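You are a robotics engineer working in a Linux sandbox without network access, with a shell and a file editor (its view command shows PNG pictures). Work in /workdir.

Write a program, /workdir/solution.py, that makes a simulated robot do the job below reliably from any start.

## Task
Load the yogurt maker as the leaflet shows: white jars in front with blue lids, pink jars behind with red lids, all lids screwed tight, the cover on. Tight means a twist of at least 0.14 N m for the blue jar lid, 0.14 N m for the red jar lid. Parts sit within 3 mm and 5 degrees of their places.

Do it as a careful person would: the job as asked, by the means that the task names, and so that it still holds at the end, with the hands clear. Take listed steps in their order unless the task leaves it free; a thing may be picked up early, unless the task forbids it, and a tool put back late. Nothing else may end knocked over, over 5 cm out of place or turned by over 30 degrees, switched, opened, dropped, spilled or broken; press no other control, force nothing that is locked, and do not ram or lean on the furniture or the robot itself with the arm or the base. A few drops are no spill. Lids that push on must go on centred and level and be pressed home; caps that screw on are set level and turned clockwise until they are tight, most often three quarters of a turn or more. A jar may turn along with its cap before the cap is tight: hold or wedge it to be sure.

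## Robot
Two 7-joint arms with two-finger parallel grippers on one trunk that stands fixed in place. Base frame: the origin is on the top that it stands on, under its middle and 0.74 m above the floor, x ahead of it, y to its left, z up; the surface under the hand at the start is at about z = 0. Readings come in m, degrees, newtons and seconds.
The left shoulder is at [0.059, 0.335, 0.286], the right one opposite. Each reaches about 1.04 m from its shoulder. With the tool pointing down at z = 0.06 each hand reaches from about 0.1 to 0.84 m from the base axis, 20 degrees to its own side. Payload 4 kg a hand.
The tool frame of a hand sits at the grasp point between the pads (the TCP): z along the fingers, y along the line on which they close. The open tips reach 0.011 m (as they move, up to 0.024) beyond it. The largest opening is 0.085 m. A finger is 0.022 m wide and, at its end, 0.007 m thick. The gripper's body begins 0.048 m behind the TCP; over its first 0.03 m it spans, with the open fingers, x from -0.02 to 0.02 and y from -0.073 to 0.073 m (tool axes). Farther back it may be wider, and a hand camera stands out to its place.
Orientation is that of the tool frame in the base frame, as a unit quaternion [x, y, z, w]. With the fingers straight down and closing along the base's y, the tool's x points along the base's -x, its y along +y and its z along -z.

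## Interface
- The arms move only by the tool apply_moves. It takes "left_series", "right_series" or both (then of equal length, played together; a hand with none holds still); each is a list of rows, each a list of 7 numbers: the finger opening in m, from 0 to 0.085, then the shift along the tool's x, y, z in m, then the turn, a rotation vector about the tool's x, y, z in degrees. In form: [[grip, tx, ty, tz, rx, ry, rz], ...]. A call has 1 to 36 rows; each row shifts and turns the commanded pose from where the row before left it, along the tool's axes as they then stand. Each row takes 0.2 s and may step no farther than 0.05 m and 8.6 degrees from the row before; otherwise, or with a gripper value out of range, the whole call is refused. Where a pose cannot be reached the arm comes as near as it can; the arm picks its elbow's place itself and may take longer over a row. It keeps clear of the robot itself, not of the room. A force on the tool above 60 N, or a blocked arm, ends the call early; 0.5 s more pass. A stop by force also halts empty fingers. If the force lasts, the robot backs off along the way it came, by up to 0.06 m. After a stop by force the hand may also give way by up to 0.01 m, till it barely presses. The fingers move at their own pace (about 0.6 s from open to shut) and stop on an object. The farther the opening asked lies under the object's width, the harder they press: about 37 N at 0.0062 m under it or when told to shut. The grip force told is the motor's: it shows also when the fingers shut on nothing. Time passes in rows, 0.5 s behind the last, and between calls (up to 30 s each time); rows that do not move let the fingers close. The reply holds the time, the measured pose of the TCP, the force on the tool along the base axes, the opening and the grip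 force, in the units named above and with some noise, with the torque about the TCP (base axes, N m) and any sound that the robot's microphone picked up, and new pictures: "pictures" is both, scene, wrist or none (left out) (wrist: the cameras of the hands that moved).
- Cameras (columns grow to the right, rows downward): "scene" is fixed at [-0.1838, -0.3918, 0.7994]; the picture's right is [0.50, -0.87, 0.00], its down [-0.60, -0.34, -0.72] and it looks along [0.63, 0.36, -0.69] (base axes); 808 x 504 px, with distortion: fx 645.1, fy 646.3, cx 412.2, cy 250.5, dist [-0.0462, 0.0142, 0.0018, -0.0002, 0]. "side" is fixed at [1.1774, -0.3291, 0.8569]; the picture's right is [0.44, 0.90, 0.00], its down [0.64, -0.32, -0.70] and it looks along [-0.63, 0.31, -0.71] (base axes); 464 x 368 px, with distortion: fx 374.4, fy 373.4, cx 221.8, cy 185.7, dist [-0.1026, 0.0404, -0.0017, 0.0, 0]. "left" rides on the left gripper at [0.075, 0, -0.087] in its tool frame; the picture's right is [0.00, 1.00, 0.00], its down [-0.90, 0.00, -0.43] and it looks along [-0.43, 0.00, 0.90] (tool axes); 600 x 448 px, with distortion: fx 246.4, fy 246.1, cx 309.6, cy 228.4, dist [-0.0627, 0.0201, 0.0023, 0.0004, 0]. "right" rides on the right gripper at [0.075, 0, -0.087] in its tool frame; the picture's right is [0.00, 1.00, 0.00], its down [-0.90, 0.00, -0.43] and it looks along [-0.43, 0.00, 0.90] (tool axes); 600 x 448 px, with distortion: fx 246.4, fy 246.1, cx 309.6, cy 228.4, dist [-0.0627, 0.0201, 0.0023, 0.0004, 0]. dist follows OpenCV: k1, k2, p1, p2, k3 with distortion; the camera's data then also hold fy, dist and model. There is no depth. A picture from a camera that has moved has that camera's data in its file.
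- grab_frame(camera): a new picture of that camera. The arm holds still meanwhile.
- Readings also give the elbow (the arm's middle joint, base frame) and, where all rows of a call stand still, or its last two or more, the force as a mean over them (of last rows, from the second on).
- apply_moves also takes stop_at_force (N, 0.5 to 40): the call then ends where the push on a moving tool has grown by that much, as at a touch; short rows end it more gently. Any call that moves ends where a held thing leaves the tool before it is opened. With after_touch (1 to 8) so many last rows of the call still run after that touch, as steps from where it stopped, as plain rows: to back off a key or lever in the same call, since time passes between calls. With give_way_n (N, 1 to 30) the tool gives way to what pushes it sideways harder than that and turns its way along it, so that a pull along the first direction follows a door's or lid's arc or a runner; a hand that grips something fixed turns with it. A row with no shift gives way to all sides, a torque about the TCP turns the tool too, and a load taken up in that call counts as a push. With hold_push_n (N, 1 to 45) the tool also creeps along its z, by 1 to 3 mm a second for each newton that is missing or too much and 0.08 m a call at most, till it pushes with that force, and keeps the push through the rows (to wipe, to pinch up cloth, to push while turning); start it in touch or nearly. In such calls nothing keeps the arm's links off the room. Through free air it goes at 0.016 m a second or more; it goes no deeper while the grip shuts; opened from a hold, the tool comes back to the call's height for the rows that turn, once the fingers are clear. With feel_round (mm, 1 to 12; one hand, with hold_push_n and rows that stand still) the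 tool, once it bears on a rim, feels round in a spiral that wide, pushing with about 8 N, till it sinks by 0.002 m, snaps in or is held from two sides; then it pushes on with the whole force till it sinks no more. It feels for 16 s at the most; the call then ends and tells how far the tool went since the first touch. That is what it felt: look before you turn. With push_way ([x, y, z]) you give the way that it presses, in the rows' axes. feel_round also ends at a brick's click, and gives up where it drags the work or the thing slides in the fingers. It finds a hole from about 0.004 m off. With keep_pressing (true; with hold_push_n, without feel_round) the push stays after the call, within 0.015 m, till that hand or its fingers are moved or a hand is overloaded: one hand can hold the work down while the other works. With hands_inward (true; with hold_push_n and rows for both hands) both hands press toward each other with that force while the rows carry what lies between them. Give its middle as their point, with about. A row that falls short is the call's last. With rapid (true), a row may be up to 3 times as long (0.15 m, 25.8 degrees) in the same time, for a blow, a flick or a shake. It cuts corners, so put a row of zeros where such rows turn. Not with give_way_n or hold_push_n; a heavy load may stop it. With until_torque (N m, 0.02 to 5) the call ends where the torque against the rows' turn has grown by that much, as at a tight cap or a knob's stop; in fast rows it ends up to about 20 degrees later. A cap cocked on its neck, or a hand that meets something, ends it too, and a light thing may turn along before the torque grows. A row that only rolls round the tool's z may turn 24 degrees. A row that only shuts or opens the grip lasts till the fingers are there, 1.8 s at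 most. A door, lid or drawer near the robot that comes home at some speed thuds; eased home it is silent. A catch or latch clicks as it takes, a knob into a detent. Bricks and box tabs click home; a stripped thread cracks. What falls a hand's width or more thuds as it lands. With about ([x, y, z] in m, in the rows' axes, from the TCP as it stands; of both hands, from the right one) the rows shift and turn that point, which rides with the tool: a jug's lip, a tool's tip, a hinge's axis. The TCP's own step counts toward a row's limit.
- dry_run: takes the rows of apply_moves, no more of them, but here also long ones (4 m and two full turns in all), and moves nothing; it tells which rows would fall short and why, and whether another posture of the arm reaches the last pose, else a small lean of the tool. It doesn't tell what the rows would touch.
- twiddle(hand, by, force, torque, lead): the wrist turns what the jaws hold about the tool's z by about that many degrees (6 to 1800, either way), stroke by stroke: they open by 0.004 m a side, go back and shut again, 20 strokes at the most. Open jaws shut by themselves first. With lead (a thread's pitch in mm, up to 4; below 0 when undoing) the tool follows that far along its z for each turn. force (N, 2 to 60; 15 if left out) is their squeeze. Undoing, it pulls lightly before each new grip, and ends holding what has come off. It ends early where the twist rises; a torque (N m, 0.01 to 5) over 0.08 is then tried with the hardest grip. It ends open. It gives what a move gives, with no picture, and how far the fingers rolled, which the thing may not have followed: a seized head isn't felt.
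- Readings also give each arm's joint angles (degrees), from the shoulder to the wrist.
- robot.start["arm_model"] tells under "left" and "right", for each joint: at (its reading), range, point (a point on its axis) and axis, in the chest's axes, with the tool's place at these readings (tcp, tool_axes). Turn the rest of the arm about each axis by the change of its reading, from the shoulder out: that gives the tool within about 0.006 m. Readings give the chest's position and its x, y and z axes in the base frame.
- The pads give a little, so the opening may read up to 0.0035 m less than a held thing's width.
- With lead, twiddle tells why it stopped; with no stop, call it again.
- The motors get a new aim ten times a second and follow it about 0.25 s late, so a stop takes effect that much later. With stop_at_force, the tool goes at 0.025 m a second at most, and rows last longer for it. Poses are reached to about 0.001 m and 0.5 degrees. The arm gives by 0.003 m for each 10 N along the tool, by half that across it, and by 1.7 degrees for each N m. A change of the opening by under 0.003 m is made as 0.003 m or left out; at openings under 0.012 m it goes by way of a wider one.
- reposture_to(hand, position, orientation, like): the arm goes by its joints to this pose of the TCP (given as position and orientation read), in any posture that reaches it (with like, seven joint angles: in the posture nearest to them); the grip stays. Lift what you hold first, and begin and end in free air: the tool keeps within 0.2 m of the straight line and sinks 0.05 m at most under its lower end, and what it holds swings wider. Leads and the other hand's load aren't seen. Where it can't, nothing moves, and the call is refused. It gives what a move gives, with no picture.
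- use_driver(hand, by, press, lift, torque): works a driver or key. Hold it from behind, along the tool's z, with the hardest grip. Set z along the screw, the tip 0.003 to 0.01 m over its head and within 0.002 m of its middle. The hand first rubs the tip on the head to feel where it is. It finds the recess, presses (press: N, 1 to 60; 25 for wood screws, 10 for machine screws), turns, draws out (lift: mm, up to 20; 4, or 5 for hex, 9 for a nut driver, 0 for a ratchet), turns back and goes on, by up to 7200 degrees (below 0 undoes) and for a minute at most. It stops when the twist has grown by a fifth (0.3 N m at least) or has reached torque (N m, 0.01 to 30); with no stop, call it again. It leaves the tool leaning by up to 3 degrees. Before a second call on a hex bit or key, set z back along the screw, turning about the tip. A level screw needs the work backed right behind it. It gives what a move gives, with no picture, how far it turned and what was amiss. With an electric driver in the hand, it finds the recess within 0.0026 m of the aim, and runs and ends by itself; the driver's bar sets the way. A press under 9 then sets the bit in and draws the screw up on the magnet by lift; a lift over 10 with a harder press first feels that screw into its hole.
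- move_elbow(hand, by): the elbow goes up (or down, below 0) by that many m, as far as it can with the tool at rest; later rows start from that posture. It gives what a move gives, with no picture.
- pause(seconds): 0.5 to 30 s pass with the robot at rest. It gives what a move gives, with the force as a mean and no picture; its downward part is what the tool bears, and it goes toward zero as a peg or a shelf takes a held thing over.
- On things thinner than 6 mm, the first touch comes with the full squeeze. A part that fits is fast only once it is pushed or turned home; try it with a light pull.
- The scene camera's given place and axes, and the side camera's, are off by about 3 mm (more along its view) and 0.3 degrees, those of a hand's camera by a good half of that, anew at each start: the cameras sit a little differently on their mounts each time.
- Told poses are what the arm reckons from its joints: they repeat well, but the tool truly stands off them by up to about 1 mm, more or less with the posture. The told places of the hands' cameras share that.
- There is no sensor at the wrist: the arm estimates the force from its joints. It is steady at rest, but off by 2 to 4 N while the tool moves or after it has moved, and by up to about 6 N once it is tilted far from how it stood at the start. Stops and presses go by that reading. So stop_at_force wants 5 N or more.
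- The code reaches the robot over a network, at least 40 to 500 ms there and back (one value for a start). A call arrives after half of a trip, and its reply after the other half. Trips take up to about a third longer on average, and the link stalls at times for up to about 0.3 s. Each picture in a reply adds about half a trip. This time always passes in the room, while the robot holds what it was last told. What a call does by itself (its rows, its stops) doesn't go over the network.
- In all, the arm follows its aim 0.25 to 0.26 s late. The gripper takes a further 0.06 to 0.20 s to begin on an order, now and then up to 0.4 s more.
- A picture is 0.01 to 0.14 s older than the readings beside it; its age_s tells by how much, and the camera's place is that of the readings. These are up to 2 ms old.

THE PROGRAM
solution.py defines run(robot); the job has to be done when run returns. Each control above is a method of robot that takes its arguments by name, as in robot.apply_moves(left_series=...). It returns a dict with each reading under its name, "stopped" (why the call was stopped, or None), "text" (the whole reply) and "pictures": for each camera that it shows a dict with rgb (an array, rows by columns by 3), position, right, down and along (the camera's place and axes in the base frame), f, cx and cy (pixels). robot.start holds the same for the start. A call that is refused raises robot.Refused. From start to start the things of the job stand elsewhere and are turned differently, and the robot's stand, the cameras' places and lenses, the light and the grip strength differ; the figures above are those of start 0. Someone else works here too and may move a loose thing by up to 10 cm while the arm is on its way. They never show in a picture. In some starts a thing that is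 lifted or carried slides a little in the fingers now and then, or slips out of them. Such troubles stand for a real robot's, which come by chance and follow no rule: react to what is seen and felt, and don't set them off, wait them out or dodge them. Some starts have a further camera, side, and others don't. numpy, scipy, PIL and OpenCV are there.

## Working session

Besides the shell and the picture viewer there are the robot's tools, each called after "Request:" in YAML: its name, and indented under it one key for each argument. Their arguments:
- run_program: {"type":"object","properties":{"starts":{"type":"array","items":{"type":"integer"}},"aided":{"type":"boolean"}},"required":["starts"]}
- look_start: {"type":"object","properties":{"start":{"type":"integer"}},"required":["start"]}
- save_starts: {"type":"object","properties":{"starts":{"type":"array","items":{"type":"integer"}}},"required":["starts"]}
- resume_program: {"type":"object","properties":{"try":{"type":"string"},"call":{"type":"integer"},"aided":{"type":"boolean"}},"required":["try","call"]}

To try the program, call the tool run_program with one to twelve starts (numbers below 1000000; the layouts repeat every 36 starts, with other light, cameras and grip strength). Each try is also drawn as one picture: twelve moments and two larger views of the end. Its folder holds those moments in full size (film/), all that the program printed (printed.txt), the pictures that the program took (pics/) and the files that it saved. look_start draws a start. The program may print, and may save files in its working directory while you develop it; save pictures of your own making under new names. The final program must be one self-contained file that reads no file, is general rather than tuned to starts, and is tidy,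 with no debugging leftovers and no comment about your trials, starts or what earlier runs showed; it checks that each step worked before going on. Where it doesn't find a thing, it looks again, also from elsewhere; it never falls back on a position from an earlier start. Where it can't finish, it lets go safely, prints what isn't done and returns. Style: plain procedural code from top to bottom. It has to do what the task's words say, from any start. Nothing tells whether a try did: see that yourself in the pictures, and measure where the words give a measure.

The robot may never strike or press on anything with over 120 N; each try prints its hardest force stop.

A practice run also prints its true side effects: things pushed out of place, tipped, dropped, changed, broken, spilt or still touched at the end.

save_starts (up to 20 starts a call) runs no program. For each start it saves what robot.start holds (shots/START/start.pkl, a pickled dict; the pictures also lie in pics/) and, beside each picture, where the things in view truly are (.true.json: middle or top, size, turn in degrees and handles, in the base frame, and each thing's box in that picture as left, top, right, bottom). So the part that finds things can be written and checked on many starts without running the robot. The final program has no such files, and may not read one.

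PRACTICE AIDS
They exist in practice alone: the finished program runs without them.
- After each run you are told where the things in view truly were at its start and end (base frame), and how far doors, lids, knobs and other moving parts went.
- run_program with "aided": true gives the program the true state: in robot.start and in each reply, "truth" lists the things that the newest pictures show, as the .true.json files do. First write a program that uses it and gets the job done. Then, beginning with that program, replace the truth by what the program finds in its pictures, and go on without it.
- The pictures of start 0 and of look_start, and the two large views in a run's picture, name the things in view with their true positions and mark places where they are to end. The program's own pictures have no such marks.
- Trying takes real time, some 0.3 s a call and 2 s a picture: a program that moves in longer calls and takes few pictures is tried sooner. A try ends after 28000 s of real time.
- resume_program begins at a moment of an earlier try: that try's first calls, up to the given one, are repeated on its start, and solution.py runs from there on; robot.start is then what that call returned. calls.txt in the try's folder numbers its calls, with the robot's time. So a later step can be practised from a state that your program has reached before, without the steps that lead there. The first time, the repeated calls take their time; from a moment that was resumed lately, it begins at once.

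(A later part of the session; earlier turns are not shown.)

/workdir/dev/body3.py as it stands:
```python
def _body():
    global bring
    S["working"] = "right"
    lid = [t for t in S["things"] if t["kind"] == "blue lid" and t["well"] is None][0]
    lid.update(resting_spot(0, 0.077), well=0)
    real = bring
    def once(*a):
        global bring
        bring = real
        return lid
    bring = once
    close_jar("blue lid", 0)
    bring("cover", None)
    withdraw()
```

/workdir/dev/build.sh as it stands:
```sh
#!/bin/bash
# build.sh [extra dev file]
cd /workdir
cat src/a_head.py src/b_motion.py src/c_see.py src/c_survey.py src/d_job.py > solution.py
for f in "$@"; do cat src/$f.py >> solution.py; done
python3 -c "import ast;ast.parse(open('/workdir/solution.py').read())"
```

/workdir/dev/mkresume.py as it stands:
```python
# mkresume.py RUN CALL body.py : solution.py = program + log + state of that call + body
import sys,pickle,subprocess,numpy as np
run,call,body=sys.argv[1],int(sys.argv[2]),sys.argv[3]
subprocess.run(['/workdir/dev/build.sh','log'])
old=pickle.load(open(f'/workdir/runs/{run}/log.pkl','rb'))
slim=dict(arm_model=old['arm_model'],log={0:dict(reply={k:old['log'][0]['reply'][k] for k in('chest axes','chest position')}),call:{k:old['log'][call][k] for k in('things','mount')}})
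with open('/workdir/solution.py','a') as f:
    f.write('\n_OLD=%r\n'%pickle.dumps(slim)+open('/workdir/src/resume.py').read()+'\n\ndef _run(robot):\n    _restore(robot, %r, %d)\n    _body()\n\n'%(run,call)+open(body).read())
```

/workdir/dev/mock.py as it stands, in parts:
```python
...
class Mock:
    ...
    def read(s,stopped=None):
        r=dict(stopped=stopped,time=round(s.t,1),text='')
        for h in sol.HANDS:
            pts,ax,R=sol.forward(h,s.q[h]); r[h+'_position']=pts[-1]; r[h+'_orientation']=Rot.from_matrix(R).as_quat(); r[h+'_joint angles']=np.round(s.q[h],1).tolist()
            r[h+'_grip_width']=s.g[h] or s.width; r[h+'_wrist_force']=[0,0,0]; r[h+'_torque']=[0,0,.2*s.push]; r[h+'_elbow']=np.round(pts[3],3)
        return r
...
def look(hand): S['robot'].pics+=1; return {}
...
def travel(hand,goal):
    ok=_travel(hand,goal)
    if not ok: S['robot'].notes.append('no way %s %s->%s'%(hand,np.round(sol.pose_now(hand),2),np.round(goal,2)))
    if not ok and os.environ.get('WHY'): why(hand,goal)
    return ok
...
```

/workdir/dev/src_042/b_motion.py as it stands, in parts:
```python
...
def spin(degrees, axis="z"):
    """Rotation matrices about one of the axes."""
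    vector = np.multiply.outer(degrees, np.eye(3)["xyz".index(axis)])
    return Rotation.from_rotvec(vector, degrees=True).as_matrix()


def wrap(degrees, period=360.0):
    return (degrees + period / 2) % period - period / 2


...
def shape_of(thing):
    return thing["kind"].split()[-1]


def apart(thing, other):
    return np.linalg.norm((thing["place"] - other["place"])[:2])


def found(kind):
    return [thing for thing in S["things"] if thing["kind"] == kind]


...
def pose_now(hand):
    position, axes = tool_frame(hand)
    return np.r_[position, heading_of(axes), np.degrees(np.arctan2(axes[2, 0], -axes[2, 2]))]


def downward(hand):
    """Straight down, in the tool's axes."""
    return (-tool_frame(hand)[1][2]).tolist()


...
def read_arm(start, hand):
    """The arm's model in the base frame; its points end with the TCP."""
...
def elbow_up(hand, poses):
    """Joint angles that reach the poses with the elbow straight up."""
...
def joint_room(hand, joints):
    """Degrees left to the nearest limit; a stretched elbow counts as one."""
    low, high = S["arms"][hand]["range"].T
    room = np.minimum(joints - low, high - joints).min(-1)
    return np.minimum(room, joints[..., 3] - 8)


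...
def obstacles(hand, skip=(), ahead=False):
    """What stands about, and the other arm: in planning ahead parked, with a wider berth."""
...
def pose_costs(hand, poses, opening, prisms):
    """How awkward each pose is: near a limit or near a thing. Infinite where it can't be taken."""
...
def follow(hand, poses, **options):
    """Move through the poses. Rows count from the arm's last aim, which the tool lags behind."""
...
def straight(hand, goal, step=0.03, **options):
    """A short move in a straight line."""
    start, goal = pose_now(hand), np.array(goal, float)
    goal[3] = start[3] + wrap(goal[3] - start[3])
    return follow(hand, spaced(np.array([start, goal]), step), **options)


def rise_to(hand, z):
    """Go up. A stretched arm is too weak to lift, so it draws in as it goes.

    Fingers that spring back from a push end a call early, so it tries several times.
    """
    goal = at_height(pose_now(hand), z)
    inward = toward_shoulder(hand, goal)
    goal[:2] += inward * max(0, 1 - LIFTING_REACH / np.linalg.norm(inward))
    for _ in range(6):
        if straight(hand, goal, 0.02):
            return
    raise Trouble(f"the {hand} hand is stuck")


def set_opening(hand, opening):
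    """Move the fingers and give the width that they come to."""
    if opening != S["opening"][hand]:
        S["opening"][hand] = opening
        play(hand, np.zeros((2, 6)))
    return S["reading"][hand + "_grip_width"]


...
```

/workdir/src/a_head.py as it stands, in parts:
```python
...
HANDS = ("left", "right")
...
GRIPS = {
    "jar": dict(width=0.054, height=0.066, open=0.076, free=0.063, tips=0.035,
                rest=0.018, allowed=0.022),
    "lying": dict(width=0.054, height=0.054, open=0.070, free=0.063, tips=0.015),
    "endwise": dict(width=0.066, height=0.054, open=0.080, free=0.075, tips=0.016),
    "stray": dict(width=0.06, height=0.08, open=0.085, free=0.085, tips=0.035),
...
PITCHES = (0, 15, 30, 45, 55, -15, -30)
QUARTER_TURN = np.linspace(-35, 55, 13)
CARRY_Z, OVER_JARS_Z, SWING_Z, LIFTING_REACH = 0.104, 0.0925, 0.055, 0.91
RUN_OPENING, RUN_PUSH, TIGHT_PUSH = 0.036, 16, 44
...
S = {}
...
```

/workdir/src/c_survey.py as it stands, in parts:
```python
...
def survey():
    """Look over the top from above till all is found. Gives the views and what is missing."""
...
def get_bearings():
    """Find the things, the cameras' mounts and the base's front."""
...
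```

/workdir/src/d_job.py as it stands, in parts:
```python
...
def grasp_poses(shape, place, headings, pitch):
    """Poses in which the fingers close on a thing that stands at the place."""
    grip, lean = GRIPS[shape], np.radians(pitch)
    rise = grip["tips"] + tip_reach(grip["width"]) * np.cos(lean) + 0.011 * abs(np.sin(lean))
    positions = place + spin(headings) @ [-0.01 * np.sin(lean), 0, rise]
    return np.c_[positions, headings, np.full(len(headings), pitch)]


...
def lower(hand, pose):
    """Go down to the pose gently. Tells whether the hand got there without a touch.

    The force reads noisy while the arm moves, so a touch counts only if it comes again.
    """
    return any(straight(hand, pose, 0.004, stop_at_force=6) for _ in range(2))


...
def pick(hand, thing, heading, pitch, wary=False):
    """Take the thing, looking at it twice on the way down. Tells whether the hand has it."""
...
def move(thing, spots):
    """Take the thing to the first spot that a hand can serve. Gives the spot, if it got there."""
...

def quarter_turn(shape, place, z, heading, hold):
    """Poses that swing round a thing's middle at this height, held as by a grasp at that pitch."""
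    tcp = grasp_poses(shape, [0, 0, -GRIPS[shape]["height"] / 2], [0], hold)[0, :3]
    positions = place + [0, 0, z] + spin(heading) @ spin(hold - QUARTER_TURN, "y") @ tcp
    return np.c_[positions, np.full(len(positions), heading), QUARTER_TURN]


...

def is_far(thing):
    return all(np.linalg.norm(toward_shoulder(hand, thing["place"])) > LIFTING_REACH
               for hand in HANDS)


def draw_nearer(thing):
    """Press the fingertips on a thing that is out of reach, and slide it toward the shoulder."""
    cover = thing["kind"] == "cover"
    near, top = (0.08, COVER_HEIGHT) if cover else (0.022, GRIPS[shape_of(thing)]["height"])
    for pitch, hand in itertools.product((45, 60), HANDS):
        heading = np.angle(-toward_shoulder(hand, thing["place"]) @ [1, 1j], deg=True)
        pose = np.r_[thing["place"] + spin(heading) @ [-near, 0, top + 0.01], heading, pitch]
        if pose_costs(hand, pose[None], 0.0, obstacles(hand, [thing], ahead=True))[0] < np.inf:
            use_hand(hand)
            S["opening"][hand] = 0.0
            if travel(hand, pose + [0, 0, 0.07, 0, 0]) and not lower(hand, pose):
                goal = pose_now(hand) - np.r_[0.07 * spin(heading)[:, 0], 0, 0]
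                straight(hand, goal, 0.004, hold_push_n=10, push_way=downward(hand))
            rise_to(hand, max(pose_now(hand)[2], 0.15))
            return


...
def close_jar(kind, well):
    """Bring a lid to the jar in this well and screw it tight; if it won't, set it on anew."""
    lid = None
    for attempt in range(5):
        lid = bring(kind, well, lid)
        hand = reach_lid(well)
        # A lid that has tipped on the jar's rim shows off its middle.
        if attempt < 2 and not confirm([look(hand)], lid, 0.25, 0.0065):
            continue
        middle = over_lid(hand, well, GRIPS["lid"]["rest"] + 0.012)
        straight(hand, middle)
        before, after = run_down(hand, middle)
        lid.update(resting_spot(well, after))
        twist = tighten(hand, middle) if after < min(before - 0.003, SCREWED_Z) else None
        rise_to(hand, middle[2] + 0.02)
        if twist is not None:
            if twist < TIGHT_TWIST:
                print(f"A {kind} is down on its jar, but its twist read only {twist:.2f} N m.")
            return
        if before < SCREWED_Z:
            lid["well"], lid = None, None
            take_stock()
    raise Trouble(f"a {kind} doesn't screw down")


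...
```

```bash
cd /workdir; python3 - <<'E'
p='src/a_head.py'; t=open(p).read()
t=t.replace('''QUARTER_TURN = np.linspace(-35, 55, 13)
''','''SWINGS = {"lying": np.linspace(-35, 55, 13), "lid": np.linspace(62, -58, 17)}
''')
open(p,'w').write(t)
p='src/d_job.py'; t=open(p).read()
a=t.index('def quarter_turn'); b=t.index('def is_far')
t=t[:a]+'''def swing_poses(shape, place, z, heading, hold):
    """Poses that swing round a thing's middle at this height, held as by a grasp at that pitch."""
    tcp = grasp_poses(shape, [0, 0, -GRIPS[shape]["height"] / 2], [0], hold)[0, :3]
    positions = place + [0, 0, z] + spin(heading) @ spin(hold - SWINGS[shape], "y") @ tcp
    return np.c_[positions, np.full(len(positions), heading), SWINGS[shape]]


def turning_spots(thing):
    """Bare spots for a swing, the best first, each with its hand and, as yaw, a heading."""
    shape, spots = shape_of(thing), []
    for hand in HANDS:
        prisms = obstacles(hand, [thing], ahead=True)
        for spot, heading in itertools.product(S["bare"], range(0, 360, 15)):
            low, high = (swing_poses(shape, spot["place"], z, heading, 0)[::2]
                         for z in (GRIPS[shape]["height"] / 2, CARRY_Z))
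            poses = np.vstack([low, high[::-1]])
            joints = elbow_up(hand, poses)
            jerk = np.abs(np.diff(joints, axis=0)).max() / 20
            if jerk < 2 and joint_room(hand, joints).min() > 4:
                cost = pose_costs(hand, poses, GRIPS[shape]["open"], prisms).max() + jerk ** 2
                spots.append(dict(spot, yaw=heading, hand=hand, cost=cost + 5 * apart(spot, thing)))
    return sorted((spot for spot in spots if spot["cost"] < np.inf), key=lambda spot: spot["cost"])


def turn_up(thing):
    """Take the thing to a free spot and swing it the right way up there.

    A lying jar is stood on its foot. An upturned lid goes well past its edge and tips over.
    """
    spot = move(thing, turning_spots(thing))
    if spot is None:
        return
    shape, hand = shape_of(thing), spot["hand"]
    way = -1 if shape == "lying" and abs(wrap(thing["yaw"] - spot["yaw"])) > 90 else 1
    first = SWINGS[shape][::way][0]
    if not pick(hand, thing, spot["yaw"], first):
        return
    place, heading = S["held"]["origin"]["place"], pose_now(hand)[3]
    S["held"] = None
    swing = swing_poses(shape, place, SWING_Z, heading, first)[::way]
    if straight(hand, swing[0]) and follow(hand, swing[1:]) and shape == "lying":
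        lower(hand, swing[-1] - [0, 0, SWING_Z - GRIPS["jar"]["height"] / 2 + 0.004, 0, 0])
    set_opening(hand, GRIPS[shape]["open"])
    rise_to(hand, CARRY_Z + 0.02)
    travel(hand, np.r_[place[:2], CARRY_Z + 0.04, heading, 0])


'''+t[b:]
open(p,'w').write(t)
E
cat > src/force4.py <<'E'


# ---- development: flip a lid again and again, reading its true pose after each flip
_loud = _say


def _say(*a, loud=False):
    _loud(*a, loud=loud and a[0] in ("STOP", "TEXT", "no travel", "confirm"))


def _run(robot):
    S.clear()
    S.update(robot=robot, reading=robot.start, things=[], held=None, working=None, missed=[],
             base=dict(yaw=0.0), arms={hand: read_arm(robot.start, hand) for hand in HANDS},
             opening={hand: 0.085 for hand in HANDS}, lag={hand: np.zeros(6) for hand in HANDS},
             mount={hand: np.zeros(6) for hand in HANDS})
    get_bearings()
    for kind in ("blue lid", "red lid"):
        lid = min(found(kind), key=lambda t: np.linalg.norm(t["place"][:2] - [0.5, -0.1]))
        for n in range(4):
            lid["awry"] = True
            turn_up(lid)
            near = pose_now(S["working"])
            look(S["working"])
            true = [(np.int32((x["centre"] - near[:3]) @ spin(near[3]) * 1e3)[:2].tolist(), x["tilt"]) for x in robot.truth if x["name"].endswith("lid") and np.linalg.norm(x["centre"][:2] - near[:2]) < 0.09]
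            print(S["working"], np.round(near[[0, 1, 3]], 2), true)
            survey()
            lid = min(found(kind), key=lambda t: np.linalg.norm(t["place"][:2] - near[:2]))
E
grep -n "QUARTER\|quarter\|tip(" src/*.py dev/mock.py; dev/build.sh log force4
```

```text
(no output)
```

Request:
run_program:
  starts: [363,58]
  aided: true

```text
start 363: the program ran to its end; ended at 772 s after 349 calls; force stops 0; side effects: none; picture: runs/051_start363/film.png
truly, at the start (base frame, m): yogurt maker base middle [0.623, 0.096, 0.027], turned 0.0 degrees; white yogurt jar middle [0.408, -0.1, 0.033], turned -70.0 degrees; white yogurt jar middle [0.386, 0.165, 0.033], turned -3.0 degrees; white yogurt jar middle [0.223, -0.088, 0.033], turned -17.0 degrees; pink yogurt jar middle [0.42, 0.053, 0.033], turned -16.0 degrees; pink yogurt jar middle [0.329, 0.018, 0.033], turned -120.0 degrees; pink yogurt jar middle [0.296, 0.211, 0.033], turned -20.0 degrees; clear cover middle [0.925, 0.068, 0.039], turned 2.0 degrees; blue jar lid middle [0.5, -0.094, 0.007], turned 12.0 degrees; blue jar lid middle [0.655, -0.075, 0.007], turned 63.0 degrees; blue jar lid middle [0.714, -0.162, 0.007], turned 16.0 degrees; red jar lid middle [0.575, -0.095, 0.007], turned 0.0 degrees; red jar lid middle [0.769, -0.073, 0.007], turned -115.0 degrees; red jar lid middle [0.864, -0.201, 0.007], turned 29.0 degrees; yogurt maker leaflet middle [0.623, 0.32, 0.133], turned -3.0 degrees
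truly, at the end (base frame, m): yogurt maker base middle [0.623, 0.096, 0.027], turned 0.0 degrees; white yogurt jar middle [0.408, -0.1, 0.033], turned -70.0 degrees; white yogurt jar middle [0.386, 0.165, 0.033], turned -3.0 degrees; white yogurt jar middle [0.223, -0.088, 0.033], turned -17.0 degrees; pink yogurt jar middle [0.42, 0.053, 0.033], turned -16.0 degrees; pink yogurt jar middle [0.329, 0.018, 0.033], turned -120.0 degrees; pink yogurt jar middle [0.296, 0.211, 0.033], turned -20.0 degrees; clear cover middle [0.925, 0.068, 0.039], turned 2.0 degrees; blue jar lid middle [0.568, -0.291, 0.007], turned -8.0 degrees; blue jar lid middle [0.655, -0.075, 0.007], turned 63.0 degrees; blue jar lid middle [0.714, -0.162, 0.007], turned 16.0 degrees; red jar lid middle [0.675, -0.356, 0.007], turned -73.0 degrees; red jar lid middle [0.769, -0.073, 0.007], turned -115.0 degrees; red jar lid middle [0.864, -0.201, 0.007], turned 29.0 degrees
right [  0.64  -0.29 -90.16] [([30, 0], 180)]
right [  0.56  -0.25 105.37] [([41, 4], 0)]
right [  0.64  -0.29 -90.16] [([23, 0], 180)]
right [  0.56  -0.25 105.27] [([-34, 5], 180)]
right [  0.52  -0.21 -74.89] [([84, 23], 180), ([26, 0], 180)]
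right [  0.68  -0.33 -90.16] []
right [  0.56  -0.21 -90.  ] [([78, 5], 180), ([31, -1], 17)]
right [  0.68  -0.33 -90.16] [([24, -1], 180)]

start 58: the program ran to its end; ended at 661 s after 327 calls; force stops 0; side effects: none; picture: runs/051_start58/film.png
truly, at the start (base frame, m): yogurt maker base middle [0.495, 0.09, 0.027], turned -5.0 degrees; white yogurt jar middle [0.291, -0.069, 0.033], turned 7.0 degrees; white yogurt jar middle [0.252, 0.159, 0.033], turned -30.0 degrees; white yogurt jar middle [0.157, -0.162, 0.033], turned 29.0 degrees; pink yogurt jar middle [0.292, 0.034, 0.033], turned -2.0 degrees; pink yogurt jar middle [0.197, -0.006, 0.033], turned 33.0 degrees; pink yogurt jar middle [0.149, 0.208, 0.033], turned 28.0 degrees; clear cover middle [0.812, 0.096, 0.039], turned -8.0 degrees; blue jar lid middle [0.391, -0.099, 0.007], turned -5.0 degrees; blue jar lid middle [0.57, -0.071, 0.007], turned -6.0 degrees; blue jar lid middle [0.665, -0.196, 0.007], turned 82.0 degrees; red jar lid middle [0.483, -0.112, 0.007], turned 8.0 degrees; red jar lid middle [0.719, -0.08, 0.007], turned 25.0 degrees; red jar lid middle [0.866, -0.07, 0.007], turned -14.0 degrees; yogurt maker leaflet middle [0.442, 0.327, 0.133], turned 2.0 degrees
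truly, at the end (base frame, m): 
[40 t84] confirm blue lid False q0.00 [ 0.5686 -0.0688  0.    ] err [-31.4  91.2   0. ]
right [ 5.700e-01 -7.000e-02  7.521e+01] []
right [ 0.6  -0.29 90.49] []
right [ 0.6  -0.33 89.84] [([41, -6], 0)]
right [  0.52  -0.33 104.95] [([38, -1], 180)]
right [  0.64  -0.29 105.37] [([42, 4], 180)]
right [  0.64  -0.33 104.95] [([45, 0], 0)]
right [  0.52  -0.21 -90.16] []
right [  0.64  -0.29 105.27] []
```

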